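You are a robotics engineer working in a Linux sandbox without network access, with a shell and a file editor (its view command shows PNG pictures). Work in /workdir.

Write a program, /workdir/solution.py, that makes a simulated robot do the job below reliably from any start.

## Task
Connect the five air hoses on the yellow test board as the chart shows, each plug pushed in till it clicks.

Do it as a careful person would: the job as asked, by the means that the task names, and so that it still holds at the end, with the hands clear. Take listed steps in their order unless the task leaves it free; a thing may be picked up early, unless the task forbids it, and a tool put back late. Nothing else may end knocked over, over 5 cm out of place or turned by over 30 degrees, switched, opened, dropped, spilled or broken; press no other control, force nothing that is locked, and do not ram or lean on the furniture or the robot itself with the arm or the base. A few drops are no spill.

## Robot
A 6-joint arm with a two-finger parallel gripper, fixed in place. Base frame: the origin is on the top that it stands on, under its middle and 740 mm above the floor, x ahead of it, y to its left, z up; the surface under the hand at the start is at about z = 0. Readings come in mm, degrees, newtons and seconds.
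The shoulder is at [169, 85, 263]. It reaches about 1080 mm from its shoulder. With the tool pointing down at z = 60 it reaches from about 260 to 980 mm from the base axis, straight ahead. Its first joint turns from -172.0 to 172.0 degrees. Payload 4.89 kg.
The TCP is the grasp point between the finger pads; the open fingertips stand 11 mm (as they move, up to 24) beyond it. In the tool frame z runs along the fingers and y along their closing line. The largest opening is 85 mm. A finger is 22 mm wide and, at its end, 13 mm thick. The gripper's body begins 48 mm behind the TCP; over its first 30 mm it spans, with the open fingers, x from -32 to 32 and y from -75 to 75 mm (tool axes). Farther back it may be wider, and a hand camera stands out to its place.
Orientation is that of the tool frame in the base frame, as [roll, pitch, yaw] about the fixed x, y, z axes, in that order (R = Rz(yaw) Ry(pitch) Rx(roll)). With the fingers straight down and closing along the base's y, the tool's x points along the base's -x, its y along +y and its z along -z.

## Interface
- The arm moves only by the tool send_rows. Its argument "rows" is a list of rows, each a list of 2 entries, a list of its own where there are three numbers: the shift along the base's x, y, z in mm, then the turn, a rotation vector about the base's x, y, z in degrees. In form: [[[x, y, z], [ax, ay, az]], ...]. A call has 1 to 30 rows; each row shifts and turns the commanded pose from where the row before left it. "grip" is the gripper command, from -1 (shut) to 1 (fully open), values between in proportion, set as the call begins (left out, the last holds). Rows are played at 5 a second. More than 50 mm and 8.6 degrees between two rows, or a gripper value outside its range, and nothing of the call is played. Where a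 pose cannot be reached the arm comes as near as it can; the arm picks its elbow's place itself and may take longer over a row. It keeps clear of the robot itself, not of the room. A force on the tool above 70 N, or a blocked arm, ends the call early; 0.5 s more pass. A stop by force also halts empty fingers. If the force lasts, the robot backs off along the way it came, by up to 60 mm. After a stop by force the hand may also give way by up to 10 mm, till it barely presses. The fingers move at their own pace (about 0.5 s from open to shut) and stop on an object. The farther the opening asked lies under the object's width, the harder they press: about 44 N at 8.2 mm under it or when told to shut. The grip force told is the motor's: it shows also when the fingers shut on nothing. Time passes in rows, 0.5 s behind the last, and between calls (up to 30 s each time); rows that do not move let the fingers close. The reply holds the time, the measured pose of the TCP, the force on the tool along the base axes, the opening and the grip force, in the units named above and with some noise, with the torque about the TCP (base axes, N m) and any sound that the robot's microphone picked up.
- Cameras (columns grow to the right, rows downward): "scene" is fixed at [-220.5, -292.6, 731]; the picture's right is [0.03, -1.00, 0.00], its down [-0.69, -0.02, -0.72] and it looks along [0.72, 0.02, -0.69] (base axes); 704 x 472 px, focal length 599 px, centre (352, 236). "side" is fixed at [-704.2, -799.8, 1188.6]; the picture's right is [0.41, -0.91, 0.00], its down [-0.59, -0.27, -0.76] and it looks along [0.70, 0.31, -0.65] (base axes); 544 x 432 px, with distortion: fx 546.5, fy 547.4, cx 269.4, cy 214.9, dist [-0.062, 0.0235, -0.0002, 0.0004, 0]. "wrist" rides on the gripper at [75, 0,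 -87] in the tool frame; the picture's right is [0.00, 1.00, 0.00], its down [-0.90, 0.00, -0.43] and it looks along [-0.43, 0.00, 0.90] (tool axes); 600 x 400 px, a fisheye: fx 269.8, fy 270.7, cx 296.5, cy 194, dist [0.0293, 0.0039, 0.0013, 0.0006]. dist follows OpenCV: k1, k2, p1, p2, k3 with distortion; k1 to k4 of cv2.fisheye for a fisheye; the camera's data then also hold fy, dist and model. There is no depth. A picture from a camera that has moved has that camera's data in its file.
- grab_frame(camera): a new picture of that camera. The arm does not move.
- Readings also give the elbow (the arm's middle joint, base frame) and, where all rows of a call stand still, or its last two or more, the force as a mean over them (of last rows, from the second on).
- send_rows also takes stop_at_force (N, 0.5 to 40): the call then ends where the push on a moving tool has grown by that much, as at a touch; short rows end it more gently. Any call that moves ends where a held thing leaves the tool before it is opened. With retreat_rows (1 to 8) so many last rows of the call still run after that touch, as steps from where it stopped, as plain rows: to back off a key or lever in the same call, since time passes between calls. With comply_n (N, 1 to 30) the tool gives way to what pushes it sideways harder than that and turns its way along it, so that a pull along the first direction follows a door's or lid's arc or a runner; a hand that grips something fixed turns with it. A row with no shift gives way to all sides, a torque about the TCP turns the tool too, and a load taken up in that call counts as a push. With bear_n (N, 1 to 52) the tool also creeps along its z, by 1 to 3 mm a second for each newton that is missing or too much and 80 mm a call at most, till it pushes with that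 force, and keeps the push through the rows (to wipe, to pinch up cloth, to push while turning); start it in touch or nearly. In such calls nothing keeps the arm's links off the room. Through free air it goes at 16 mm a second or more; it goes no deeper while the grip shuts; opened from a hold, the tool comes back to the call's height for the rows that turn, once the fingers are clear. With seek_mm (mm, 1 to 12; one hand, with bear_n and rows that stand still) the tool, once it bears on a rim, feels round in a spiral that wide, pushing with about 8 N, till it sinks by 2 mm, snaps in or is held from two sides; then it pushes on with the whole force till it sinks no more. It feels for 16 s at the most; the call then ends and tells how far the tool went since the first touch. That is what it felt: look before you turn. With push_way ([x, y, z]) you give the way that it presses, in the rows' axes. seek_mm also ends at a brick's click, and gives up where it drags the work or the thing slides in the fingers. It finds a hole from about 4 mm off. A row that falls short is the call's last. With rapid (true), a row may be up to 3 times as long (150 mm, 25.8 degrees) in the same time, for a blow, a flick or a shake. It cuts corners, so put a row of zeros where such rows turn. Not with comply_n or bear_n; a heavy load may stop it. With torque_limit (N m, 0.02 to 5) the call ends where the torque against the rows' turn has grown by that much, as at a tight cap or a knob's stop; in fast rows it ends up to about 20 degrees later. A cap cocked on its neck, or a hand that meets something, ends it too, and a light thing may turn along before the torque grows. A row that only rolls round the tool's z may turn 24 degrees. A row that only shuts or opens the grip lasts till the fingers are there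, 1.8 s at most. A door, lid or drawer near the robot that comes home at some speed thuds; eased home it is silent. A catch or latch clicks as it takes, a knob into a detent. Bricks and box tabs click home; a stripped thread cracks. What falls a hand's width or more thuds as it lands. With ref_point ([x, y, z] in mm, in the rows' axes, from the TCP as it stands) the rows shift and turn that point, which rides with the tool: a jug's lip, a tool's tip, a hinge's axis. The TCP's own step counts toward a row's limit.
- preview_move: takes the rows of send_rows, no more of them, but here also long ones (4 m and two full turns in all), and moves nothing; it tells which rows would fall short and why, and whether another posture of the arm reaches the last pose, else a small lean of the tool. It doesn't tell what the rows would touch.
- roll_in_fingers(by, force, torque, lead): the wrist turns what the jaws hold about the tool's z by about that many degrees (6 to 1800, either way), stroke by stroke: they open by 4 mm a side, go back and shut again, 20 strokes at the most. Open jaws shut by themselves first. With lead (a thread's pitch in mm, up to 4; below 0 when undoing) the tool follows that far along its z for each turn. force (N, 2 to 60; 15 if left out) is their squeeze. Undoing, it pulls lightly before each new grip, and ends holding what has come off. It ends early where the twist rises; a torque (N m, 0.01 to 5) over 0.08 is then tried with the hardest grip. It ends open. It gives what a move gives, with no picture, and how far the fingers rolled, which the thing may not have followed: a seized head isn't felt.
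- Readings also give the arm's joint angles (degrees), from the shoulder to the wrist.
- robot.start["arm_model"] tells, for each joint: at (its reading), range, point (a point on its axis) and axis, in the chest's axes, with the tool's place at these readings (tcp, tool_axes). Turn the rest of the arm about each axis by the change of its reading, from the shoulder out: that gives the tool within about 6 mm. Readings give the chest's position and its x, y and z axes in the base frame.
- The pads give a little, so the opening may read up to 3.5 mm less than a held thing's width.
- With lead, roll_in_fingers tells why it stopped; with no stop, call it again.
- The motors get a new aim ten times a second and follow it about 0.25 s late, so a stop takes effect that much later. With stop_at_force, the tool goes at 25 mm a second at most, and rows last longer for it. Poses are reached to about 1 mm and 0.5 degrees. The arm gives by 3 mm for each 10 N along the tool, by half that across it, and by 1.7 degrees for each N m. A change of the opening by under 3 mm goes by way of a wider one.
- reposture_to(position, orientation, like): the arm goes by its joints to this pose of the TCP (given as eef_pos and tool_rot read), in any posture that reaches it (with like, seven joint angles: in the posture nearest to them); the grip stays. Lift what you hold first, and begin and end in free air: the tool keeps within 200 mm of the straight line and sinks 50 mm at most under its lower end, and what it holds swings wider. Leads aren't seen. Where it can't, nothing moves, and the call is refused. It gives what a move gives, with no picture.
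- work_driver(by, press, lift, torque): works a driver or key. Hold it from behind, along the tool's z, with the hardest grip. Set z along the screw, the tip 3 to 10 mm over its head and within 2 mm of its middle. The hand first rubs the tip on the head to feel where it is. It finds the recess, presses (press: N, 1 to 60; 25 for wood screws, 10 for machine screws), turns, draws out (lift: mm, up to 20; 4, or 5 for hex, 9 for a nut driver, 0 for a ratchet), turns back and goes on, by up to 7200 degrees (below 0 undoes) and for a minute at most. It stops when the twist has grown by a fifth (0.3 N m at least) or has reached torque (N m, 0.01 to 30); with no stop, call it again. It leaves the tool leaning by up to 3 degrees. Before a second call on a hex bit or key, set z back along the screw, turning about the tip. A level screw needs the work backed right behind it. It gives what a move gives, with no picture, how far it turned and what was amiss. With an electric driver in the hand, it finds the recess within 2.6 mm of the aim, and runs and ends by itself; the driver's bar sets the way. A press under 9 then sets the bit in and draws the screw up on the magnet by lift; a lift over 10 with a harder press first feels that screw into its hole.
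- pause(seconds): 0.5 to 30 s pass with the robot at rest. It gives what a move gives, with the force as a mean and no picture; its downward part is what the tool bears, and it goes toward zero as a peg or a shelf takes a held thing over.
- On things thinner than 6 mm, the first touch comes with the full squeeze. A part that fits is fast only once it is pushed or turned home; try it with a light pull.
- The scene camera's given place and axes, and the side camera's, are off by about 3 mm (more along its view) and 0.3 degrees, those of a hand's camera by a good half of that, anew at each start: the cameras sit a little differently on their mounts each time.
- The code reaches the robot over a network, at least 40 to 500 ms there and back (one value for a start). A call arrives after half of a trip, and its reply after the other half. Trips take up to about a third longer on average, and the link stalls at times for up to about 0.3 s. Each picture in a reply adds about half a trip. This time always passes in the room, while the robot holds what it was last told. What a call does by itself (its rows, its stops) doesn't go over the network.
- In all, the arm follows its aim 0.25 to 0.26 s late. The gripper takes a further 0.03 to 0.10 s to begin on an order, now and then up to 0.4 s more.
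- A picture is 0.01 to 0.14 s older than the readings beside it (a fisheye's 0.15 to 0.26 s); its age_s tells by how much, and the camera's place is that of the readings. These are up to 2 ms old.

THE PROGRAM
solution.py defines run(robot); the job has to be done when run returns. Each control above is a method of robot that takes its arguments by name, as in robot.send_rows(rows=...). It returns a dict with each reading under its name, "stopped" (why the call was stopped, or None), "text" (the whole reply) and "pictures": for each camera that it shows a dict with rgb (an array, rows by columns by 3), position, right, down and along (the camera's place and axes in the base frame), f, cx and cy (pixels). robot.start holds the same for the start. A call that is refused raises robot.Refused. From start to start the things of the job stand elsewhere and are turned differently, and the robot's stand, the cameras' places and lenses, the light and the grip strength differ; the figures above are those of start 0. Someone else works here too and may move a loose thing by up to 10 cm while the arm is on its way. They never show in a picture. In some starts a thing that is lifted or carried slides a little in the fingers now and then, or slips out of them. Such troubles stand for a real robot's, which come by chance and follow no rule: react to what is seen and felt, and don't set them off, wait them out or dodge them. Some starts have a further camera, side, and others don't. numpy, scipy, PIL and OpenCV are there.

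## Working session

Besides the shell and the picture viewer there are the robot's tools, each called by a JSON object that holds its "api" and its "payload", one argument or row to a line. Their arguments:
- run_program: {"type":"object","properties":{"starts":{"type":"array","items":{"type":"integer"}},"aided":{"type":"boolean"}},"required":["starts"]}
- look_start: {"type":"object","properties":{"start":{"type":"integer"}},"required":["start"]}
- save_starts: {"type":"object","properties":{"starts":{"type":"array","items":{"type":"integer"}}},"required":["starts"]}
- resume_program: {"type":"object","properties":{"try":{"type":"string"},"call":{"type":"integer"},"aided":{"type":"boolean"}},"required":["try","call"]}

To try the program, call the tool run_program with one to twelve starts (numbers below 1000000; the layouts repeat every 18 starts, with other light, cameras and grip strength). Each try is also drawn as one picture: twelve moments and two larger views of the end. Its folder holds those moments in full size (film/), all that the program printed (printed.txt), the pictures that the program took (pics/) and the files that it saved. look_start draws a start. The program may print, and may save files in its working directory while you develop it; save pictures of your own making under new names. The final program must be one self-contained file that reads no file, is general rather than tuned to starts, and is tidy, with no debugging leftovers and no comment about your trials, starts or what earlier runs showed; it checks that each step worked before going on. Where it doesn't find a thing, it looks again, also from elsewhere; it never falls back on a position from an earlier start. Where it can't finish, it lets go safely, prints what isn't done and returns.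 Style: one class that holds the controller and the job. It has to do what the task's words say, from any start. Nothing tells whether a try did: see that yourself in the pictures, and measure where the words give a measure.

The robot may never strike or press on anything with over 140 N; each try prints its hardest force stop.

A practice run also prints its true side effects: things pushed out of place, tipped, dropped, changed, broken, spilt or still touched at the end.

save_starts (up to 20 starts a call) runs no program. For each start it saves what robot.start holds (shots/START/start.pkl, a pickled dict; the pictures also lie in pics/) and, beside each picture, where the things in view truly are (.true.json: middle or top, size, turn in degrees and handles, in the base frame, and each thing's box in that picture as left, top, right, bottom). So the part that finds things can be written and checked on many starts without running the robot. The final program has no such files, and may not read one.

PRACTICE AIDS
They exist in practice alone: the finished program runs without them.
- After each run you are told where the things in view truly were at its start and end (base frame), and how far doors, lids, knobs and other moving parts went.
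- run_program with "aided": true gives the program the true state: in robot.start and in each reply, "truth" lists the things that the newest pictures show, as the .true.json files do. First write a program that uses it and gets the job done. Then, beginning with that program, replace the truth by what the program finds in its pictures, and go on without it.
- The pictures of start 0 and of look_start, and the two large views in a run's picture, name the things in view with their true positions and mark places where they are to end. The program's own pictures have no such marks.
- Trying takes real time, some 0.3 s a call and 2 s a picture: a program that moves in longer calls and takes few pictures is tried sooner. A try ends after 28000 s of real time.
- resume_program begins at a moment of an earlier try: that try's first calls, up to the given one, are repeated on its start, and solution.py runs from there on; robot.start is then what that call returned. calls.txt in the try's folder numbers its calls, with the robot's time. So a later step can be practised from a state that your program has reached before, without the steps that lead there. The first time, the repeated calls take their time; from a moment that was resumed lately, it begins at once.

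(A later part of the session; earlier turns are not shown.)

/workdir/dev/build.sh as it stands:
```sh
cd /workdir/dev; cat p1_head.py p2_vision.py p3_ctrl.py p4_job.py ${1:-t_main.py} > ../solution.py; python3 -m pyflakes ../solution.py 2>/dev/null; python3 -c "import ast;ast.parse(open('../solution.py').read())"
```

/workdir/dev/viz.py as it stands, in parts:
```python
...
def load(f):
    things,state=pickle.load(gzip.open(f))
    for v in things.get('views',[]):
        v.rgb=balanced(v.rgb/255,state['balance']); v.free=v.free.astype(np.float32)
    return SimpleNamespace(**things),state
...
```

{"api": "run_program", "payload": {
  "starts": [232,233,234,235,236,237,238,239,240,241,242,243]
}}

```text
start 232: the program ran to its end; ended at 841 s after 335 calls; force stops 0; side effects: none; picture: runs/043_start232/film.png
truly, at the start (base frame, mm): green air hose middle [819.0, -71.0, 10.0]; green hose plug middle [629.0, -53.0, 8.0], turned -2.0 degrees; green hose plug middle [1009.0, -94.0, 8.0], turned -7.0 degrees; orange air hose middle [849.0, -130.0, 8.0]; orange hose plug middle [670.0, -198.0, 7.0], turned 106.0 degrees; orange hose plug middle [1021.0, -48.0, 7.0], turned -59.0 degrees; yellow air hose middle [691.0, -50.0, 5.0]; yellow hose plug middle [509.0, 6.0, 7.0], turned 177.0 degrees; yellow hose plug middle [870.0, -115.0, 17.0], turned 111.0 degrees; red air hose middle [720.0, -14.0, 6.0]; red hose plug middle [530.0, -33.0, 8.0], turned 6.0 degrees; red hose plug middle [911.0, 7.0, 7.0], turned -179.0 degrees; blue air hose middle [829.0, -119.0, 4.0]; blue hose plug middle [639.0, -98.0, 7.0], turned -171.0 degrees; blue hose plug middle [1018.0, -146.0, 7.0], turned 151.0 degrees
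truly, at the end (base frame, mm): green air hose middle [596.0, 109.0, 151.0]; green hose plug middle [495.0, 130.0, 68.0], turned 92.0 degrees; green hose plug middle [700.0, 71.0, 61.0], turned 40.0 degrees; orange air hose middle [644.0, 101.0, 153.0]; orange hose plug middle [545.0, 130.0, 67.0], turned -110.0 degrees; orange hose plug middle [740.0, 71.0, 61.0], turned -170.0 degrees; yellow air hose middle [713.0, 97.0, 152.0]; yellow hose plug middle [630.0, 140.0, 57.0], turned 13.0 degrees; yellow hose plug middle [780.0, 71.0, 61.0], turned 173.0 degrees; red air hose middle [883.0, 104.0, 162.0]; red hose plug middle [820.0, 71.0, 61.0], turned -23.0 degrees; red hose plug middle [950.0, 130.0, 67.0], turned -89.0 degrees; blue air hose middle [961.0, 112.0, 152.0]; blue hose plug middle [861.0, 71.0, 61.0], turned 113.0 degrees; blue hose plug middle [1055.0, 130.0, 67.0], turned -54.0 degrees; air plan chart middle [811.0, 332.0, 133.0], turned 2.0 degrees

start 233: the program ran to its end; ended at 966 s after 382 calls; force stops 0; side effects: none; picture: runs/043_start233/film.png
truly, at the start (base frame, mm): green air hose middle [121.0, 364.0, 7.0]; green hose plug middle [94.0, 175.0, 7.0], turned -70.0 degrees; green hose plug middle [168.0, 548.0, 7.0], turned 71.0 degrees; orange air hose middle [271.0, 404.0, 4.0]; orange hose plug middle [281.0, 213.0, 7.0], turned -77.0 degrees; orange hose plug middle [261.0, 595.0, 7.0], turned -88.0 degrees; yellow air hose middle [190.0, 396.0, 7.0]; yellow hose plug middle [112.0, 223.0, 7.0], turned -75.0 degrees; yellow hose plug middle [290.0, 558.0, 8.0], turned 55.0 degrees; red air hose middle [142.0, 418.0, 6.0]; red hose plug middle [218.0, 243.0, 7.0], turned 119.0 degrees; red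 hose plug middle [91.0, 601.0, 7.0], turned -99.0 degrees; blue air hose middle [195.0, 497.0, 4.0]; blue hose plug middle [231.0, 309.0, 7.0], turned -78.0 degrees; blue hose plug middle [153.0, 683.0, 7.0], turned -95.0 degrees; air plan chart middle [-233.0, 439.0, 133.0], turned 100.0 degrees
truly, at the end (base frame, mm): green air hose middle [-5.0, 302.0, 149.0]; green hose plug middle [-30.0, 195.0, 68.0], turned 154.0 degrees; green hose plug middle [29.0, 400.0, 61.0], turned -121.0 degrees; orange air hose middle [-9.0, 345.0, 154.0]; orange hose plug middle [-30.0, 245.0, 67.0], turned 90.0 degrees; orange hose plug middle [29.0, 440.0, 61.0], turned -19.0 degrees; yellow air hose middle [-8.0, 401.0, 154.0]; yellow hose plug middle [29.0, 480.0, 61.0], turned -50.0 degrees; yellow hose plug middle [-40.0, 330.0, 57.0], turned 0.0 degrees; red air hose middle [-1.0, 586.0, 162.0]; red hose plug middle [29.0, 520.0, 61.0], turned 71.0 degrees; red hose plug middle [-30.0, 650.0, 67.0], turned 40.0 degrees; blue air hose middle [-6.0, 655.0, 154.0]; blue hose plug middle [29.0, 560.0, 61.0], turned 164.0 degrees; blue hose plug middle [-30.0, 755.0, 67.0], turned 26.0 degrees; air plan chart middle [-233.0, 439.0, 133.0], turned 100.0 degrees

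start 234: the program ran to its end; ended at 815 s after 337 calls; force stops 0; side effects: none; picture: runs/043_start234/film.png
truly, at the start (base frame, mm): green air hose middle [437.0, -216.0, 5.0]; green hose plug middle [255.0, -161.0, 16.0], turned 158.0 degrees; green hose plug middle [625.0, -246.0, 7.0], turned 173.0 degrees; orange air hose middle [540.0, -345.0, 4.0]; orange hose plug middle [349.0, -357.0, 7.0], turned 179.0 degrees; orange hose plug middle [730.0, -332.0, 7.0], turned -179.0 degrees; yellow air hose middle [383.0, -312.0, 4.0]; yellow hose plug middle [192.0, -320.0, 7.0], turned 177.0 degrees; yellow hose plug middle [574.0, -309.0, 7.0], turned 176.0 degrees; red air hose middle [507.0, -226.0, 7.0]; red hose plug middle [331.0, -295.0, 7.0], turned 30.0 degrees; red hose plug middle [694.0, -194.0, 7.0], turned -178.0 degrees; blue air hose middle [467.0, -329.0, 4.0]; blue hose plug middle [276.0, -327.0, 7.0], turned -176.0 degrees; blue hose plug middle [658.0, -326.0, 7.0], turned 171.0 degrees
truly, at the end (base frame, mm): green air hose middle [298.0, -89.0, 150.0]; green hose plug middle [400.0, -129.0, 61.0], turned -48.0 degrees; green hose plug middle [195.0, -70.0, 67.0], turned -93.0 degrees; orange air hose middle [348.0, -96.0, 154.0]; orange hose plug middle [440.0, -129.0, 61.0], turned 73.0 degrees; orange hose plug middle [245.0, -70.0, 67.0], turned -154.0 degrees; yellow air hose middle [399.0, -93.0, 154.0]; yellow hose plug middle [480.0, -129.0, 61.0], turned -151.0 degrees; yellow hose plug middle [330.0, -60.0, 57.0], turned -95.0 degrees; red air hose middle [583.0, -103.0, 161.0]; red hose plug middle [520.0, -128.0, 61.0], turned -149.0 degrees; red hose plug middle [650.0, -70.0, 67.0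], turned 8.0 degrees; blue air hose middle [650.0, -99.0, 154.0]; blue hose plug middle [755.0, -70.0, 67.0], turned 179.0 degrees; blue hose plug middle [560.0, -130.0, 61.0], turned -65.0 degrees; air plan chart middle [544.0, 121.0, 133.0], turned -11.0 degrees
Setback: a move ended early (the arm fell short)
Setback: a move ended early (the arm fell short)
Setback: a move ended early (the arm fell short)

start 235: the program ran to its end; ended at 875 s after 352 calls; force stops 0; side effects: none; picture: runs/043_start235/film.png
truly, at the start (base frame, mm): green air hose middle [436.0, -244.0, 4.0]; green hose plug middle [245.0, -237.0, 7.0], turned -179.0 degrees; green hose plug middle [627.0, -252.0, 7.0], turned 175.0 degrees; orange air hose middle [557.0, -361.0, 4.0]; orange hose plug middle [366.0, -364.0, 7.0], turned 175.0 degrees; orange hose plug middle [748.0, -355.0, 7.0], turned -178.0 degrees; yellow air hose middle [471.0, -287.0, 4.0]; yellow hose plug middle [280.0, -289.0, 7.0], turned 174.0 degrees; yellow hose plug middle [662.0, -285.0, 7.0], turned 176.0 degrees; red air hose middle [505.0, -222.0, 4.0]; red hose plug middle [317.0, -187.0, 7.0], turned 170.0 degrees; red hose plug middle [695.0, -232.0, 7.0], turned 176.0 degrees; blue air hose middle [424.0, -328.0, 4.0]; blue hose plug middle [237.0, -360.0, 7.0], turned -149.0 degrees; blue hose plug middle [615.0, -324.0, 7.0], turned 152.0 degrees; air plan chart middle [431.0, 107.0, 133.0], turned 10.0 degrees
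truly, at the end (base frame, mm): green air hose middle [302.0, -92.0, 150.0]; green hose plug middle [400.0, -129.0, 61.0], turned -46.0 degrees; green hose plug middle [195.0, -70.0, 67.0], turned -131.0 degrees; orange air hose middle [348.0, -99.0, 154.0]; orange hose plug middle [440.0, -129.0, 61.0], turned 71.0 degrees; orange hose plug middle [245.0, -70.0, 67.0], turned -157.0 degrees; yellow air hose middle [399.0, -96.0, 154.0]; yellow hose plug middle [480.0, -129.0, 61.0], turned -151.0 degrees; yellow hose plug middle [330.0, -61.0, 57.0], turned -101.0 degrees; red air hose middle [585.0, -102.0, 162.0]; red hose plug middle [650.0, -70.0, 67.0], turned -176.0 degrees; red hose plug middle [520.0, -128.0, 61.0], turned 32.0 degrees; blue air hose middle [651.0, -97.0, 153.0]; blue hose plug middle [755.0, -70.0, 67.0], turned -179.0 degrees; blue hose plug middle [560.0, -129.0, 61.0], turned -80.0 degrees; air plan chart middle [459.0, 104.0, 133.0], turned 10.0 degrees
Setback: the green plug sits badly in the fingers

start 236: the program ran to its end; ended at 1136 s after 377 calls; force stops 0; side effects: none; picture: runs/043_start236/film.png
truly, at the start (base frame, mm): green air hose middle [-15.0, 377.0, 38.0]; green hose plug middle [156.0, 406.0, 14.0], turned 36.0 degrees; green hose plug middle [-158.0, 267.0, 10.0], turned 3.0 degrees; orange air hose middle [162.0, 506.0, 5.0]; orange hose plug middle [183.0, 316.0, 7.0], turned -88.0 degrees; orange hose plug middle [127.0, 693.0, 8.0], turned 73.0 degrees; yellow air hose middle [136.0, 375.0, 6.0]; yellow hose plug middle [86.0, 191.0, 7.0], turned -88.0 degrees; yellow hose plug middle [208.0, 552.0, 8.0], turned 63.0 degrees; red air hose middle [129.0, 450.0, 8.0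]; red hose plug middle [234.0, 295.0, 8.0], turned 133.0 degrees; red hose plug middle [84.0, 630.0, 7.0], turned -92.0 degrees; blue air hose middle [109.0, 569.0, 7.0]; blue hose plug middle [82.0, 382.0, 14.0], turned -180.0 degrees; blue hose plug middle [173.0, 748.0, 7.0], turned -113.0 degrees
truly, at the end (base frame, mm): green air hose middle [-6.0, 296.0, 152.0]; green hose plug middle [29.0, 400.0, 61.0], turned -121.0 degrees; green hose plug middle [-30.0, 195.0, 67.0], turned 149.0 degrees; orange air hose middle [1.0, 350.0, 154.0]; orange hose plug middle [29.0, 440.0, 61.0], turned 164.0 degrees; orange hose plug middle [-30.0, 245.0, 67.0], turned -63.0 degrees; yellow air hose middle [-7.0, 400.0, 154.0]; yellow hose plug middle [-40.0, 330.0, 57.0], turned -175.0 degrees; yellow hose plug middle [29.0, 480.0, 61.0], turned 125.0 degrees; red air hose middle [1.0, 584.0, 161.0]; red hose plug middle [29.0, 520.0, 61.0], turned -58.0 degrees; red hose plug middle [-30.0, 650.0, 67.0], turned 96.0 degrees; blue air hose middle [-4.0, 655.0, 154.0]; blue hose plug middle [-29.0, 755.0, 68.0], turned -155.0 degrees; blue hose plug middle [29.0, 560.0, 61.0], turned -15.0 degrees; air plan chart middle [-222.0, 431.0, 133.0], turned 74.0 degrees
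Setback: the fingers did not get the green plug

start 237: the program ran to its end; ended at 1098 s after 420 calls; force stops 0; side effects: none; picture: runs/043_start237/film.png
truly, at the start (base frame, mm): green air hose middle [130.0, 473.0, 5.0]; green hose plug middle [144.0, 283.0, 7.0], turned -96.0 degrees; green hose plug middle [105.0, 662.0, 14.0], turned -64.0 degrees; orange air hose middle [277.0, 543.0, 4.0]; orange hose plug middle [278.0, 351.0, 7.0], turned -96.0 degrees; orange hose plug middle [275.0, 733.0, 7.0], turned -94.0 degrees; yellow air hose middle [188.0, 523.0, 7.0]; yellow hose plug middle [187.0, 333.0, 7.0], turned -74.0 degrees; yellow hose plug middle [215.0, 712.0, 7.0], turned 79.0 degrees; red air hose middle [96.0, 571.0, 4.0]; red hose plug middle [85.0, 380.0, 7.0], turned -73.0 degrees; red hose plug middle [104.0, 762.0, 7.0], turned -112.0 degrees; blue air hose middle [187.0, 577.0, 4.0]; blue hose plug middle [221.0, 389.0, 7.0], turned -77.0 degrees; blue hose plug middle [135.0, 760.0, 7.0], turned -81.0 degrees; air plan chart middle [-242.0, 438.0, 133.0], turned 98.0 degrees
truly, at the end (base frame, mm): green air hose middle [-27.0, 294.0, 137.0]; green hose plug middle [29.0, 400.0, 61.0], turned 61.0 degrees; green hose plug middle [-30.0, 195.0, 67.0], turned 20.0 degrees; orange air hose middle [-17.0, 342.0, 150.0]; orange hose plug middle [-30.0, 245.0, 67.0], turned 145.0 degrees; orange hose plug middle [29.0, 440.0, 61.0], turned -18.0 degrees; yellow air hose middle [-11.0, 399.0, 153.0]; yellow hose plug middle [29.0, 480.0, 61.0], turned -57.0 degrees; yellow hose plug middle [-40.0, 330.0, 57.0], turned -1.0 degrees; red air hose middle [-7.0, 580.0, 161.0]; red hose plug middle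 [-30.0, 650.0, 67.0], turned -126.0 degrees; red hose plug middle [29.0, 520.0, 61.0], turned -20.0 degrees; blue air hose middle [-6.0, 655.0, 154.0]; blue hose plug middle [29.0, 560.0, 61.0], turned 165.0 degrees; blue hose plug middle [-29.0, 755.0, 67.0], turned 27.0 degrees; air plan chart middle [-242.0, 438.0, 133.0], turned 98.0 degrees
Setback: the fingers did not get the red plug
Setback: the fingers did not get the red plug
Setback: the fingers did not get the red plug
Setback: the fingers did not get the red plug
Setback: the fingers did not get the red plug

start 238: the program ran to its end; ended at 1012 s after 389 calls; force stops 0; side effects: none; picture: runs/043_start238/film.png
truly, at the start (base frame, mm): green air hose middle [693.0, -5.0, 8.0]; green hose plug middle [507.0, 41.0, 7.0], turned 72.0 degrees; green hose plug middle [879.0, -46.0, 7.0], turned -101.0 degrees; orange air hose middle [840.0, -86.0, 4.0]; orange hose plug middle [655.0, -135.0, 7.0], turned -173.0 degrees; orange hose plug middle [1026.0, -44.0, 7.0], turned -174.0 degrees; yellow air hose middle [682.0, 15.0, 5.0]; yellow hose plug middle [493.0, -6.0, 7.0], turned 128.0 degrees; yellow hose plug middle [872.0, 18.0, 18.0], turned -131.0 degrees; red air hose middle [895.0, 135.0, 34.0]; red hose plug middle [998.0, 259.0, 12.0], turned -171.0 degrees; red hose plug middle [899.0, -34.0, 7.0], turned -72.0 degrees; blue air hose middle [694.0, -83.0, 6.0]; blue hose plug middle [506.0, -59.0, 7.0], turned -168.0 degrees; blue hose plug middle [873.0, -144.0, 8.0], turned -29.0 degrees
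truly, at the end (base frame, mm): green air hose middle [552.0, 156.0, 151.0]; green hose plug middle [650.0, 121.0, 61.0], turned -50.0 degrees; green hose plug middle [445.0, 180.0, 67.0], turned -178.0 degrees; orange air hose middle [595.0, 150.0, 154.0]; orange hose plug middle [495.0, 180.0, 67.0], turned -15.0 degrees; orange hose plug middle [690.0, 121.0, 61.0], turned -105.0 degrees; yellow air hose middle [660.0, 150.0, 154.0]; yellow hose plug middle [730.0, 122.0, 61.0], turned -35.0 degrees; yellow hose plug middle [580.0, 190.0, 57.0], turned -167.0 degrees; red air hose middle [836.0, 152.0, 161.0]; red hose plug middle [900.0, 180.0, 67.0], turned 106.0 degrees; red hose plug middle [770.0, 121.0, 61.0], turned 148.0 degrees; blue air hose middle [907.0, 154.0, 154.0]; blue hose plug middle [811.0, 121.0, 61.0], turned 119.0 degrees; blue hose plug middle [1005.0, 180.0, 67.0], turned -12.0 degrees; air plan chart middle [810.0, 376.0, 133.0], turned -6.0 degrees
Setback: a move ended early (stopped in row 1: the held thing left the tool; the commanded pose is now the measured one)

start 239: the program ran to its end; ended at 958 s after 354 calls; force stops 0; side effects: none; picture: runs/043_start239/film.png
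truly, at the start (base frame, mm): green air hose middle [143.0, 505.0, 4.0]; green hose plug middle [135.0, 314.0, 7.0], turned -98.0 degrees; green hose plug middle [144.0, 696.0, 7.0], turned -93.0 degrees; orange air hose middle [226.0, 552.0, 4.0]; orange hose plug middle [248.0, 362.0, 7.0], turned -94.0 degrees; orange hose plug middle [186.0, 738.0, 7.0], turned -72.0 degrees; yellow air hose middle [167.0, 402.0, 4.0]; yellow hose plug middle [147.0, 212.0, 7.0], turned -110.0 degrees; yellow hose plug middle [171.0, 592.0, 7.0], turned -120.0 degrees; red air hose middle [86.0, 567.0, 4.0]; red hose plug middle [84.0, 376.0, 7.0], turned -83.0 degrees; red hose plug middle [87.0, 758.0, 7.0], turned -109.0 degrees; blue air hose middle [205.0, 462.0, 4.0]; blue hose plug middle [226.0, 273.0, 7.0], turned -77.0 degrees; blue hose plug middle [169.0, 649.0, 7.0], turned -68.0 degrees; air plan chart middle [-222.0, 447.0, 133.0], turned 102.0 degrees
truly, at the end (base frame, mm): green air hose middle [-11.0, 298.0, 150.0]; green hose plug middle [-30.0, 195.0, 67.0], turned 171.0 degrees; green hose plug middle [29.0, 400.0, 61.0], turned -121.0 degrees; orange air hose middle [-2.0, 350.0, 154.0]; orange hose plug middle [29.0, 440.0, 62.0], turned 162.0 degrees; orange hose plug middle [-30.0, 245.0, 67.0], turned -88.0 degrees; yellow air hose middle [-5.0, 399.0, 154.0]; yellow hose plug middle [29.0, 480.0, 61.0], turned -56.0 degrees; yellow hose plug middle [-39.0, 330.0, 58.0], turned -3.0 degrees; red air hose middle [-7.0, 581.0, 161.0]; red hose plug middle [-30.0, 650.0, 67.0], turned -178.0 degrees; red hose plug middle [29.0, 520.0, 62.0], turned -19.0 degrees; blue air hose middle [-6.0, 655.0, 154.0]; blue hose plug middle [-29.0, 755.0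, 68.0], turned -166.0 degrees; blue hose plug middle [29.0, 560.0, 61.0], turned -17.0 degrees; air plan chart middle [-222.0, 447.0, 133.0], turned 102.0 degrees
Setback: the fingers did not get the orange plug

start 240: the program ran to its end; ended at 963 s after 328 calls; force stops 0; side effects: none; picture: runs/043_start240/film.png
truly, at the start (base frame, mm): green air hose middle [183.0, 443.0, 7.0]; green hose plug middle [113.0, 269.0, 7.0], turned -83.0 degrees; green hose plug middle [301.0, 589.0, 7.0], turned 14.0 degrees; orange air hose middle [268.0, 473.0, 4.0]; orange hose plug middle [264.0, 282.0, 7.0], turned -88.0 degrees; orange hose plug middle [270.0, 664.0, 7.0], turned -91.0 degrees; yellow air hose middle [178.0, 363.0, 4.0]; yellow hose plug middle [167.0, 172.0, 7.0], turned -84.0 degrees; yellow hose plug middle [186.0, 553.0, 7.0], turned -92.0 degrees; red air hose middle [129.0, 540.0, 4.0]; red hose plug middle [109.0, 350.0, 7.0], turned -85.0 degrees; red hose plug middle [147.0, 730.0, 7.0], turned -104.0 degrees; blue air hose middle [213.0, 480.0, 4.0]; blue hose plug middle [228.0, 290.0, 7.0], turned -73.0 degrees; blue hose plug middle [198.0, 671.0, 7.0], turned -107.0 degrees; air plan chart middle [-269.0, 448.0, 133.0], turned 93.0 degrees
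truly, at the end (base frame, mm): green air hose middle [-1.0, 305.0, 149.0]; green hose plug middle [-30.0, 195.0, 67.0], turned 115.0 degrees; green hose plug middle [29.0, 400.0, 61.0], turned -120.0 degrees; orange air hose middle [-2.0, 344.0, 154.0]; orange hose plug middle [-30.0, 245.0, 67.0], turned 90.0 degrees; orange hose plug middle [29.0, 440.0, 62.0], turned -18.0 degrees; yellow air hose middle [3.0, 400.0, 150.0]; yellow hose plug middle [28.0, 480.0, 61.0], turned 6.0 degrees; yellow hose plug middle [-40.0, 330.0, 57.0], turned -3.0 degrees; red air hose middle [1.0, 587.0, 162.0]; red hose plug middle [-30.0, 650.0, 68.0], turned -137.0 degrees; red hose plug middle [29.0, 520.0, 61.0], turned -110.0 degrees; blue air hose middle [-6.0, 654.0, 154.0]; blue hose plug middle [29.0, 560.0, 61.0], turned 164.0 degrees; blue hose plug middle [-29.0, 755.0, 67.0], turned 17.0 degrees; air plan chart middle [-269.0, 448.0, 133.0], turned 93.0 degrees

start 241: the program ran to its end; ended at 885 s after 330 calls; force stops 0; side effects: none; picture: runs/043_start241/film.png
truly, at the start (base frame, mm): green air hose middle [114.0, 539.0, 8.0]; green hose plug middle [86.0, 351.0, 13.0], turned -173.0 degrees; green hose plug middle [158.0, 725.0, 7.0], turned -4.0 degrees; orange air hose middle [232.0, 564.0, 4.0]; orange hose plug middle [261.0, 375.0, 7.0], turned -82.0 degrees; orange hose plug middle [211.0, 754.0, 7.0], turned -107.0 degrees; yellow air hose middle [175.0, 437.0, 4.0]; yellow hose plug middle [170.0, 246.0, 7.0], turned -98.0 degrees; yellow hose plug middle [167.0, 628.0, 7.0], turned -84.0 degrees; red air hose middle [113.0, 451.0, 4.0]; red hose plug middle [114.0, 260.0, 7.0], turned -68.0 degrees; red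 hose plug middle [112.0, 642.0, 7.0], turned -97.0 degrees; blue air hose middle [238.0, 371.0, 7.0]; blue hose plug middle [232.0, 182.0, 7.0], turned -48.0 degrees; blue hose plug middle [274.0, 558.0, 7.0], turned 74.0 degrees
truly, at the end (base frame, mm): green air hose middle [-4.0, 303.0, 152.0]; green hose plug middle [-30.0, 195.0, 68.0], turned 117.0 degrees; green hose plug middle [29.0, 400.0, 61.0], turned -121.0 degrees; orange air hose middle [3.0, 349.0, 154.0]; orange hose plug middle [29.0, 440.0, 61.0], turned 164.0 degrees; orange hose plug middle [-30.0, 245.0, 67.0], turned -92.0 degrees; yellow air hose middle [-3.0, 401.0, 154.0]; yellow hose plug middle [-39.0, 330.0, 57.0], turned 179.0 degrees; yellow hose plug middle [29.0, 480.0, 61.0], turned 124.0 degrees; red air hose middle [0.0, 585.0, 161.0]; red hose plug middle [29.0, 520.0, 61.0], turned -58.0 degrees; red hose plug middle [-30.0, 650.0, 67.0], turned 68.0 degrees; blue air hose middle [-3.0, 654.0, 154.0]; blue hose plug middle [29.0, 560.0, 61.0], turned 163.0 degrees; blue hose plug middle [-29.0, 755.0, 68.0], turned 17.0 degrees; air plan chart middle [-204.0, 440.0, 133.0], turned 80.0 degrees

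start 242: the program ran to its end; ended at 859 s after 336 calls; force stops 0; side effects: none; picture: runs/043_start242/film.png
truly, at the start (base frame, mm): green air hose middle [153.0, 444.0, 7.0]; green hose plug middle [132.0, 255.0, 7.0], turned -81.0 degrees; green hose plug middle [192.0, 630.0, 8.0], turned 75.0 degrees; orange air hose middle [233.0, 568.0, 4.0]; orange hose plug middle [286.0, 386.0, 7.0], turned -67.0 degrees; orange hose plug middle [202.0, 757.0, 7.0], turned -92.0 degrees; yellow air hose middle [224.0, 413.0, 4.0]; yellow hose plug middle [274.0, 228.0, 7.0], turned -67.0 degrees; yellow hose plug middle [165.0, 594.0, 7.0], turned -71.0 degrees; red air hose middle [100.0, 520.0, 10.0]; red hose plug middle [56.0, 335.0, 21.0], turned 44.0 degrees; red hose plug middle [135.0, 707.0, 7.0], turned -120.0 degrees; blue air hose middle [220.0, 411.0, 7.0]; blue hose plug middle [219.0, 221.0, 7.0], turned -73.0 degrees; blue hose plug middle [240.0, 601.0, 8.0], turned 80.0 degrees
truly, at the end (base frame, mm): green air hose middle [-7.0, 302.0, 150.0]; green hose plug middle [29.0, 400.0, 61.0], turned 59.0 degrees; green hose plug middle [-30.0, 195.0, 67.0], turned -30.0 degrees; orange air hose middle [-4.0, 347.0, 154.0]; orange hose plug middle [-29.0, 245.0, 67.0], turned 90.0 degrees; orange hose plug middle [29.0, 440.0, 61.0], turned -17.0 degrees; yellow air hose middle [-5.0, 399.0, 154.0]; yellow hose plug middle [29.0, 480.0, 61.0], turned -52.0 degrees; yellow hose plug middle [-39.0, 330.0, 57.0], turned -2.0 degrees; red air hose middle [0.0, 586.0, 162.0]; red hose plug middle [-30.0, 650.0, 67.0], turned -125.0 degrees; red hose plug middle [29.0, 520.0, 61.0], turned -103.0 degrees; blue air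 hose middle [-5.0, 654.0, 154.0]; blue hose plug middle [29.0, 560.0, 61.0], turned 166.0 degrees; blue hose plug middle [-29.0, 755.0, 67.0], turned 26.0 degrees; air plan chart middle [-228.0, 429.0, 133.0], turned 86.0 degrees

start 243: the program ran to its end; ended at 989 s after 387 calls; force stops 0; side effects: none; picture: runs/043_start243/film.png
truly, at the start (base frame, mm): green air hose middle [466.0, -221.0, 6.0]; green hose plug middle [284.0, -162.0, 16.0], turned 157.0 degrees; green hose plug middle [652.0, -260.0, 7.0], turned 171.0 degrees; orange air hose middle [382.0, -349.0, 7.0]; orange hose plug middle [196.0, -305.0, 7.0], turned -16.0 degrees; orange hose plug middle [570.0, -377.0, 7.0], turned -131.0 degrees; yellow air hose middle [421.0, -318.0, 4.0]; yellow hose plug middle [239.0, -373.0, 7.0], turned -159.0 degrees; yellow hose plug middle [609.0, -289.0, 7.0], turned -160.0 degrees; red air hose middle [583.0, -393.0, -31.0]; red hose plug middle [557.0, -483.0, -177.0], turned -133.0 degrees; red hose plug middle [633.0, -237.0, 11.0], turned -38.0 degrees; blue air hose middle [395.0, -191.0, 4.0]; blue hose plug middle [204.0, -188.0, 7.0], turned -169.0 degrees; blue hose plug middle [586.0, -196.0, 7.0], turned 166.0 degrees
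truly, at the end (base frame, mm): green air hose middle [299.0, -94.0, 151.0]; green hose plug middle [400.0, -129.0, 61.0], turned -135.0 degrees; green hose plug middle [195.0, -70.0, 67.0], turned -131.0 degrees; orange air hose middle [346.0, -100.0, 155.0]; orange hose plug middle [440.0, -129.0, 61.0], turned 73.0 degrees; orange hose plug middle [245.0, -70.0, 67.0], turned 161.0 degrees; yellow air hose middle [407.0, -103.0, 154.0]; yellow hose plug middle [480.0, -129.0, 61.0], turned -57.0 degrees; yellow hose plug middle [330.0, -60.0, 57.0], turned -148.0 degrees; red air hose middle [581.0, -104.0, 162.0]; red hose plug middle [520.0, -129.0, 61.0], turned -166.0 degrees; red hose plug middle [650.0, -70.0, 67.0], turned 13.0 degrees; blue air hose middle [655.0, -93.0, 154.0]; blue hose plug middle [560.0, -129.0, 61.0], turned 73.0 degrees; blue hose plug middle [755.0, -70.0, 67.0], turned -59.0 degrees; air plan chart middle [535.0, 145.0, 133.0], turned 8.0 degrees
Setback: the fingers did not get the green plug
```

```bash
cd /workdir; cmp solution.py dev/final_l.py && cmp solution.py runs/043_start243/solution.py && echo "solution.py = the tested final build"; ls runs/043_start234 runs/043_start234/pics | head -80 | tr '\n' ' '; echo; awk 'NR>1{d=$2-p; if(d>9) print $0, "dt", d} {p=$2}' runs/043_start234/calls.txt
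```

```text
solution.py = the tested final build
runs/043_start234: calls.txt film film.png pics printed.txt solution.py  runs/043_start234/pics: 000_scene.json 000_scene.png 000_side.json 000_side.png 000_wrist.json 000_wrist.png 003_wrist.json 003_wrist.png 006_wrist.json 006_wrist.png 008_wrist.json 008_wrist.png 010_wrist.json 010_wrist.png 013_wrist.json 013_wrist.png 015_wrist.json 015_wrist.png 018_wrist.json 018_wrist.png 020_wrist.json 020_wrist.png 022_wrist.json 022_wrist.png 025_wrist.json 025_wrist.png 028_wrist.json 028_wrist.png 030_wrist.json 030_wrist.png 033_wrist.json 033_wrist.png 044_wrist.json 044_wrist.png 059_wrist.json 059_wrist.png 061_wrist.json 061_wrist.png 063_wrist.json 063_wrist.png 066_wrist.json 066_wrist.png 075_wrist.json 075_wrist.png 088_wrist.json 088_wrist.png 091_wrist.json 091_wrist.png 093_wrist.json 093_wrist.png 095_wrist.json 095_wrist.png 098_wrist.json 098_wrist.png 100_wrist.json 100_wrist.png 102_wrist.json 102_wrist.png 112_wrist.json 112_wrist.png 125_wrist.json 125_wrist.png 128_wrist.json 128_wrist.png 130_wrist.json 130_wrist.png 132_wrist.json 132_wrist.png 140_wrist.json 140_wrist.png 164_wrist.json 
22 56.6 s send_rows dt 24.3
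77 190.9 s send_rows dt 16.7
120 304.1 s send_rows dt 11
142 355.7 s send_rows dt 14.9
205 496.9 s send_rows dt 13.3
278 674.6 s send_rows dt 9.7
```

View /workdir/runs/043_start234/film.png

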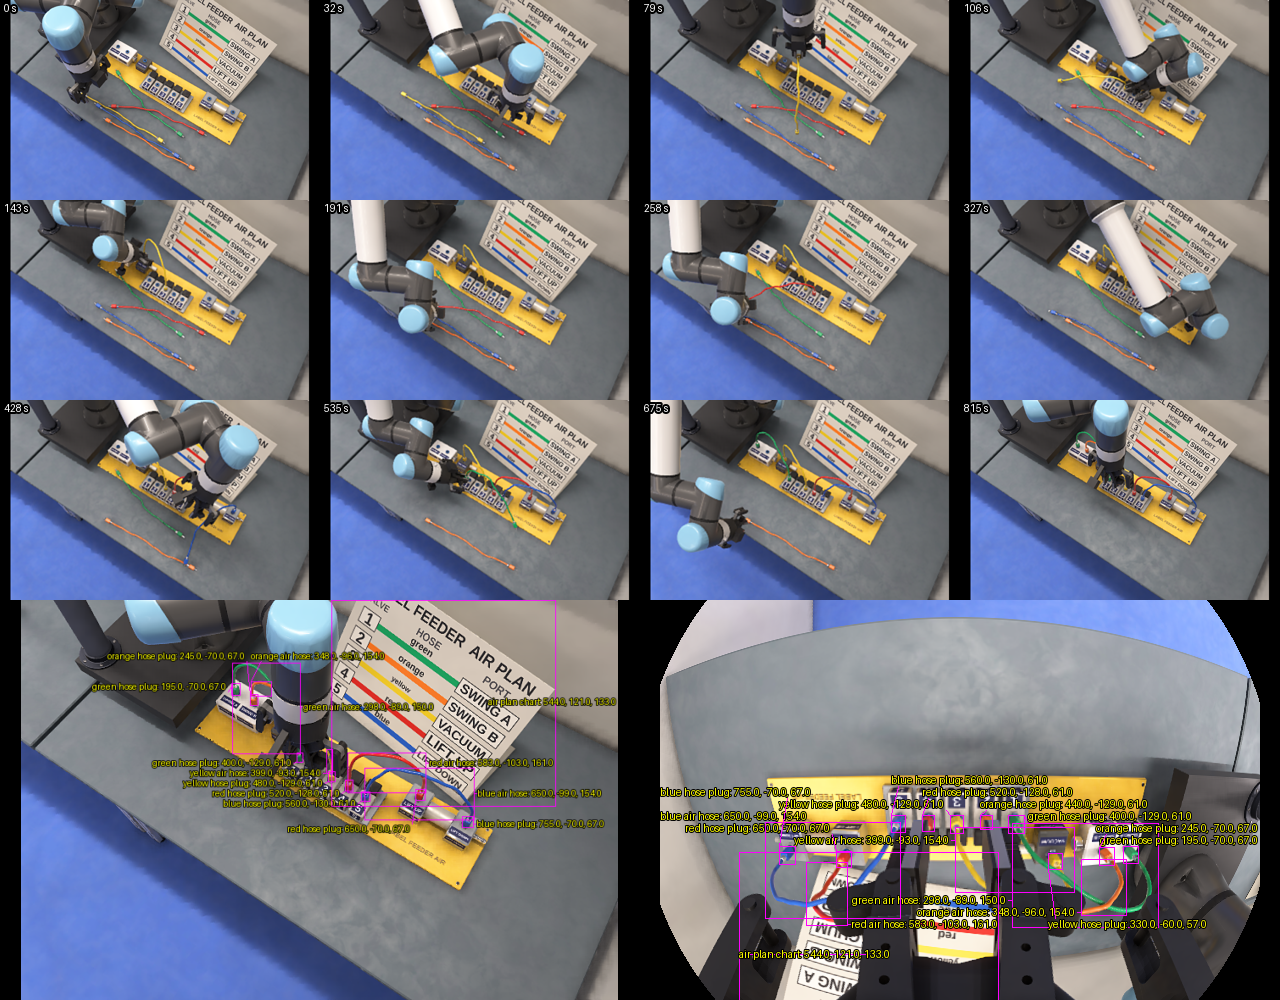

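View /workdir/runs/043_start237/film.png

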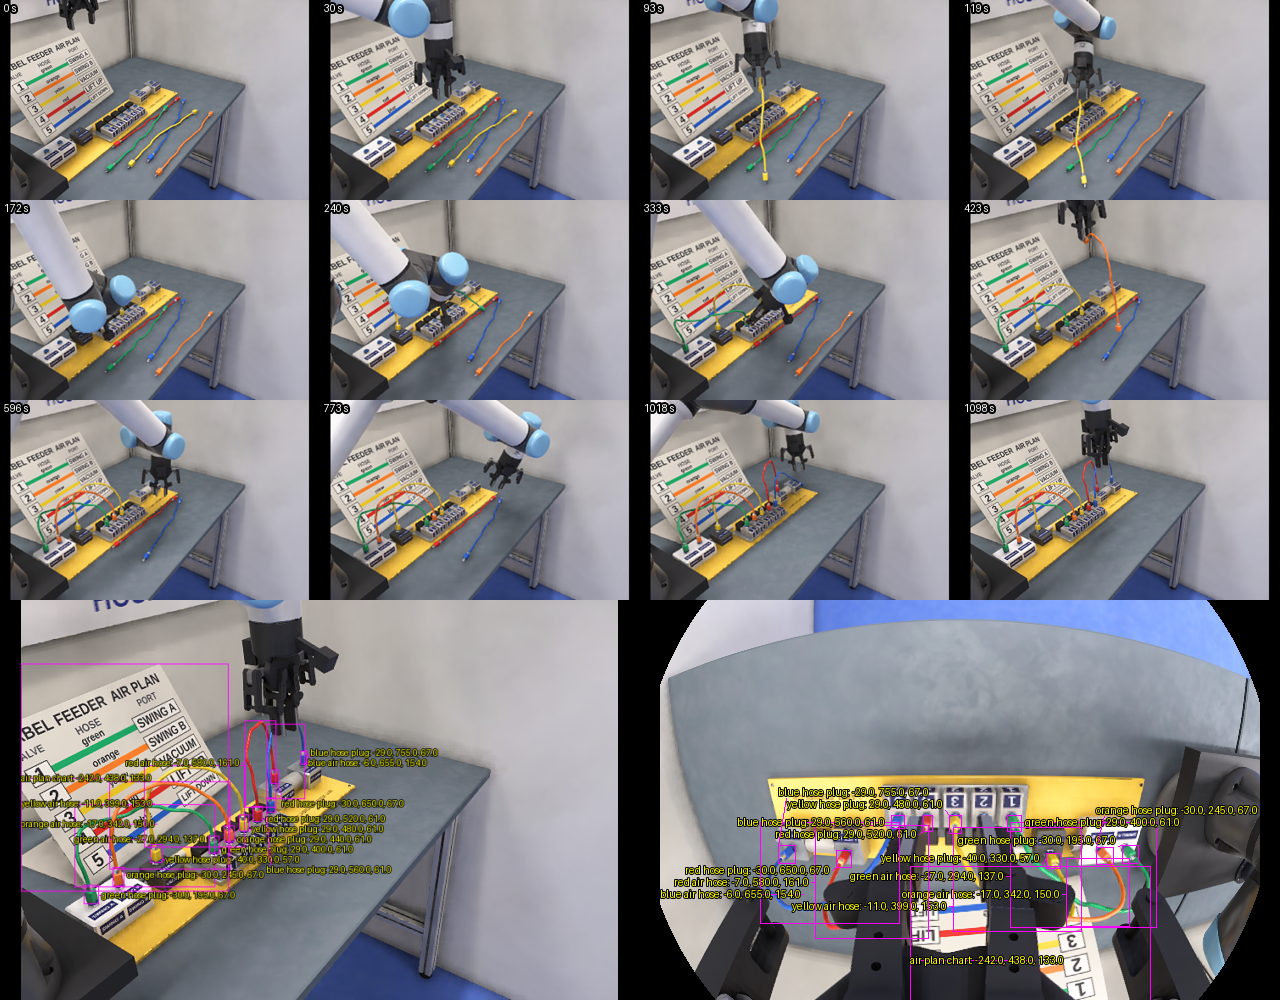

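```bash
cd /workdir/dev; cat > o82.py <<'E'
import json,glob,cv2,numpy as np
run='../runs/043_start237'
T={int(l.split()[0]):float(l.split()[1]) for l in open(run+'/calls.txt')}
ims=[]
for f in sorted(glob.glob(run+'/pics/*_wrist.json')):
    n=int(f.split('/')[-1][:3]); j=json.load(open(f))
    if n in T and 500<T[n]<830 and j['position'][2]<190:
        im=cv2.imread(f[:-4]+'png')[60:300,140:460].copy(); cv2.putText(im,f"{T[n]:.0f}s",(4,16),0,.55,(255,255,255),2); ims.append(im); print(n,T[n],np.round(j['position']))
ims=ims[:8]; ims+= [np.zeros_like(ims[0])]*(8-len(ims))
cv2.imwrite('/tmp/a.png',np.vstack([np.hstack(ims[:4]),np.hstack(ims[4:])]))
E
python3 o82.py
```

```text
197 519.0 [159. 402. 105.]
216 562.6 [174. 761. 145.]
223 578.9 [102. 244. 101.]
245 640.3 [182. 807. 183.]
247 644.0 [  0. 812. 183.]
```

View /tmp/a.png

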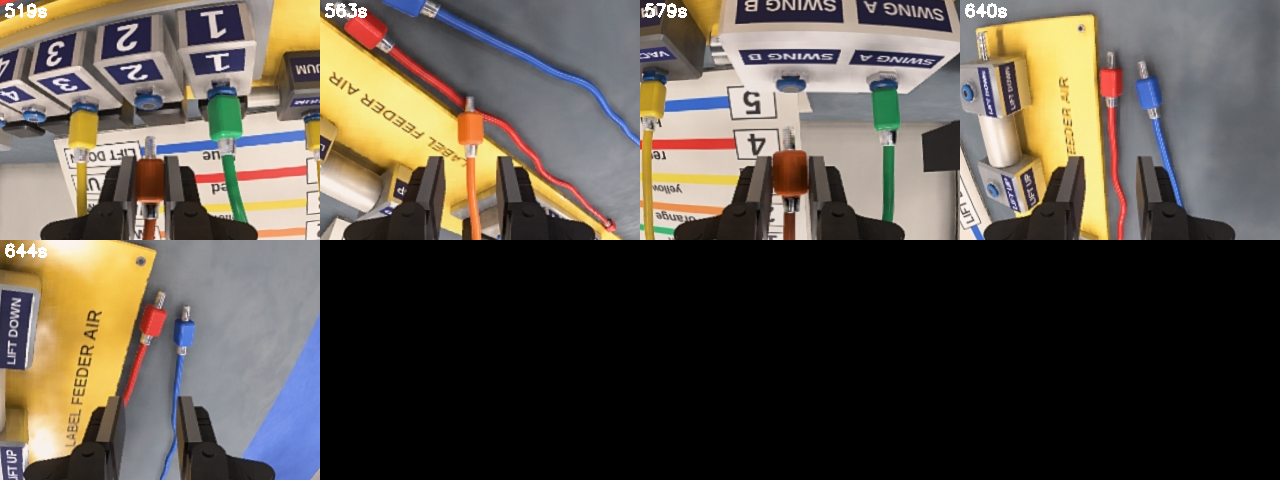

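```bash
cd /workdir/dev; sh build.sh; echo built dev
```

```text
built dev
```

{"api": "run_program", "payload": {
  "starts": [234,237],
  "aided": true
}}

```text
start 234: the program ran to its end; ended at 908 s after 362 calls; force stops 0; side effects: none; picture: runs/044_start234/film.png
truly, at the start (base frame, mm): green air hose middle [437.0, -216.0, 5.0]; green hose plug middle [255.0, -161.0, 16.0], turned 158.0 degrees; green hose plug middle [625.0, -246.0, 7.0], turned 173.0 degrees; orange air hose middle [540.0, -345.0, 4.0]; orange hose plug middle [349.0, -357.0, 7.0], turned 179.0 degrees; orange hose plug middle [730.0, -332.0, 7.0], turned -179.0 degrees; yellow air hose middle [383.0, -312.0, 4.0]; yellow hose plug middle [192.0, -320.0, 7.0], turned 177.0 degrees; yellow hose plug middle [574.0, -309.0, 7.0], turned 176.0 degrees; red air hose middle [507.0, -226.0, 7.0]; red hose plug middle [331.0, -295.0, 7.0], turned 30.0 degrees; red hose plug middle [694.0, -194.0, 7.0], turned -178.0 degrees; blue air hose middle [467.0, -329.0, 4.0]; blue hose plug middle [276.0, -327.0, 7.0], turned -176.0 degrees; blue hose plug middle [658.0, -326.0, 7.0], turned 171.0 degrees
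truly, at the end (base frame, mm): green air hose middle [300.0, -92.0, 150.0]; green hose plug middle [400.0, -129.0, 61.0], turned -87.0 degrees; green hose plug middle [195.0, -70.0, 67.0], turned -136.0 degrees; orange air hose middle [348.0, -98.0, 154.0]; orange hose plug middle [440.0, -129.0, 61.0], turned 72.0 degrees; orange hose plug middle [245.0, -70.0, 67.0], turned -138.0 degrees; yellow air hose middle [399.0, -97.0, 154.0]; yellow hose plug middle [480.0, -129.0, 61.0], turned -150.0 degrees; yellow hose plug middle [330.0, -61.0, 57.0], turned -102.0 degrees; red air hose middle [584.0, -103.0, 161.0]; red hose plug middle [520.0, -128.0, 62.0], turned -149.0 degrees; red hose plug middle [650.0, -70.0, 67.0], turned 8.0 degrees; blue air hose middle [651.0, -99.0, 154.0]; blue hose plug middle [755.0, -70.0, 67.0], turned -180.0 degrees; blue hose plug middle [560.0, -129.0, 61.0], turned -64.0 degrees; air plan chart middle [544.0, 121.0, 133.0], turned -11.0 degrees
Setback: a move ended early (stopped in row 11: the held thing left the tool; the commanded pose is now the measured one)
[386] MISHAP RuntimeError('a move ended early (stopped in row 11: the held thing left the tool; the commanded pose is now the measure
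[388] MISHAP0 heard ['thud']
[882] MISHAP0 rock SWING B 7 12.23 ['snap'] None
[908] SEATED 10 True setbacks 1

start 237: the program ran to its end; ended at 894 s after 336 calls; force stops 0; side effects: none; picture: runs/044_start237/film.png
truly, at the start (base frame, mm): green air hose middle [130.0, 473.0, 5.0]; green hose plug middle [144.0, 283.0, 7.0], turned -96.0 degrees; green hose plug middle [105.0, 662.0, 14.0], turned -64.0 degrees; orange air hose middle [277.0, 543.0, 4.0]; orange hose plug middle [278.0, 351.0, 7.0], turned -96.0 degrees; orange hose plug middle [275.0, 733.0, 7.0], turned -94.0 degrees; yellow air hose middle [188.0, 523.0, 7.0]; yellow hose plug middle [187.0, 333.0, 7.0], turned -74.0 degrees; yellow hose plug middle [215.0, 712.0, 7.0], turned 79.0 degrees; red air hose middle [96.0, 571.0, 4.0]; red hose plug middle [85.0, 380.0, 7.0], turned -73.0 degrees; red hose plug middle [104.0, 762.0, 7.0], turned -112.0 degrees; blue air hose middle [187.0, 577.0, 4.0]; blue hose plug middle [221.0, 389.0, 7.0], turned -77.0 degrees; blue hose plug middle [135.0, 760.0, 7.0], turned -81.0 degrees; air plan chart middle [-242.0, 438.0, 133.0], turned 98.0 degrees
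truly, at the end (base frame, mm): green air hose middle [-19.0, 296.0, 145.0]; green hose plug middle [29.0, 400.0, 61.0], turned 59.0 degrees; green hose plug middle [-30.0, 195.0, 67.0], turned 1.0 degrees; orange air hose middle [-7.0, 347.0, 154.0]; orange hose plug middle [-30.0, 245.0, 67.0], turned 89.0 degrees; orange hose plug middle [29.0, 440.0, 61.0], turned -16.0 degrees; yellow air hose middle [-5.0, 398.0, 154.0]; yellow hose plug middle [29.0, 480.0, 61.0], turned -57.0 degrees; yellow hose plug middle [-39.0, 330.0, 57.0], turned -1.0 degrees; red air hose middle [-8.0, 581.0, 160.0]; red hose plug middle [-30.0, 650.0, 67.0], turned 175.0 degrees; red hose plug middle [29.0, 520.0, 61.0], turned -20.0 degrees; blue air hose middle [-4.0, 655.0, 154.0]; blue hose plug middle [29.0, 560.0, 61.0], turned 166.0 degrees; blue hose plug middle [-29.0, 755.0, 67.0], turned 25.0 degrees; air plan chart middle [-242.0, 438.0, 133.0], turned 98.0 degrees
[487] MISHAP0 free end not at once 2
[894] SEATED 10 True setbacks 0
```

```bash
cd /workdir; cp dev/final_l.py solution.py; for s in 234 237; do echo == $s; grep -B3 "MISHAP " runs/044_start$s/log.txt | grep -v " plug \[" | cut -c1-260 | head -40; done
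```

```text
== 234
[378] landing 33.32 LIFT DOWN 275.0 -38.0
[378] steer 60.84 [165, 165, 165, 165, 165, 165, 165, 150, 135, 120, 105, 105, 95, 95, 65, 65, 50, 35, 20, 360] 18.9
[386] stop {} stopped in row 11: the held thing left the tool; the commanded pose is now the measured one
[386] MISHAP RuntimeError('a move ended early (stopped in row 11: the held thing left the tool; the commanded pose is now the measure
== 237
```

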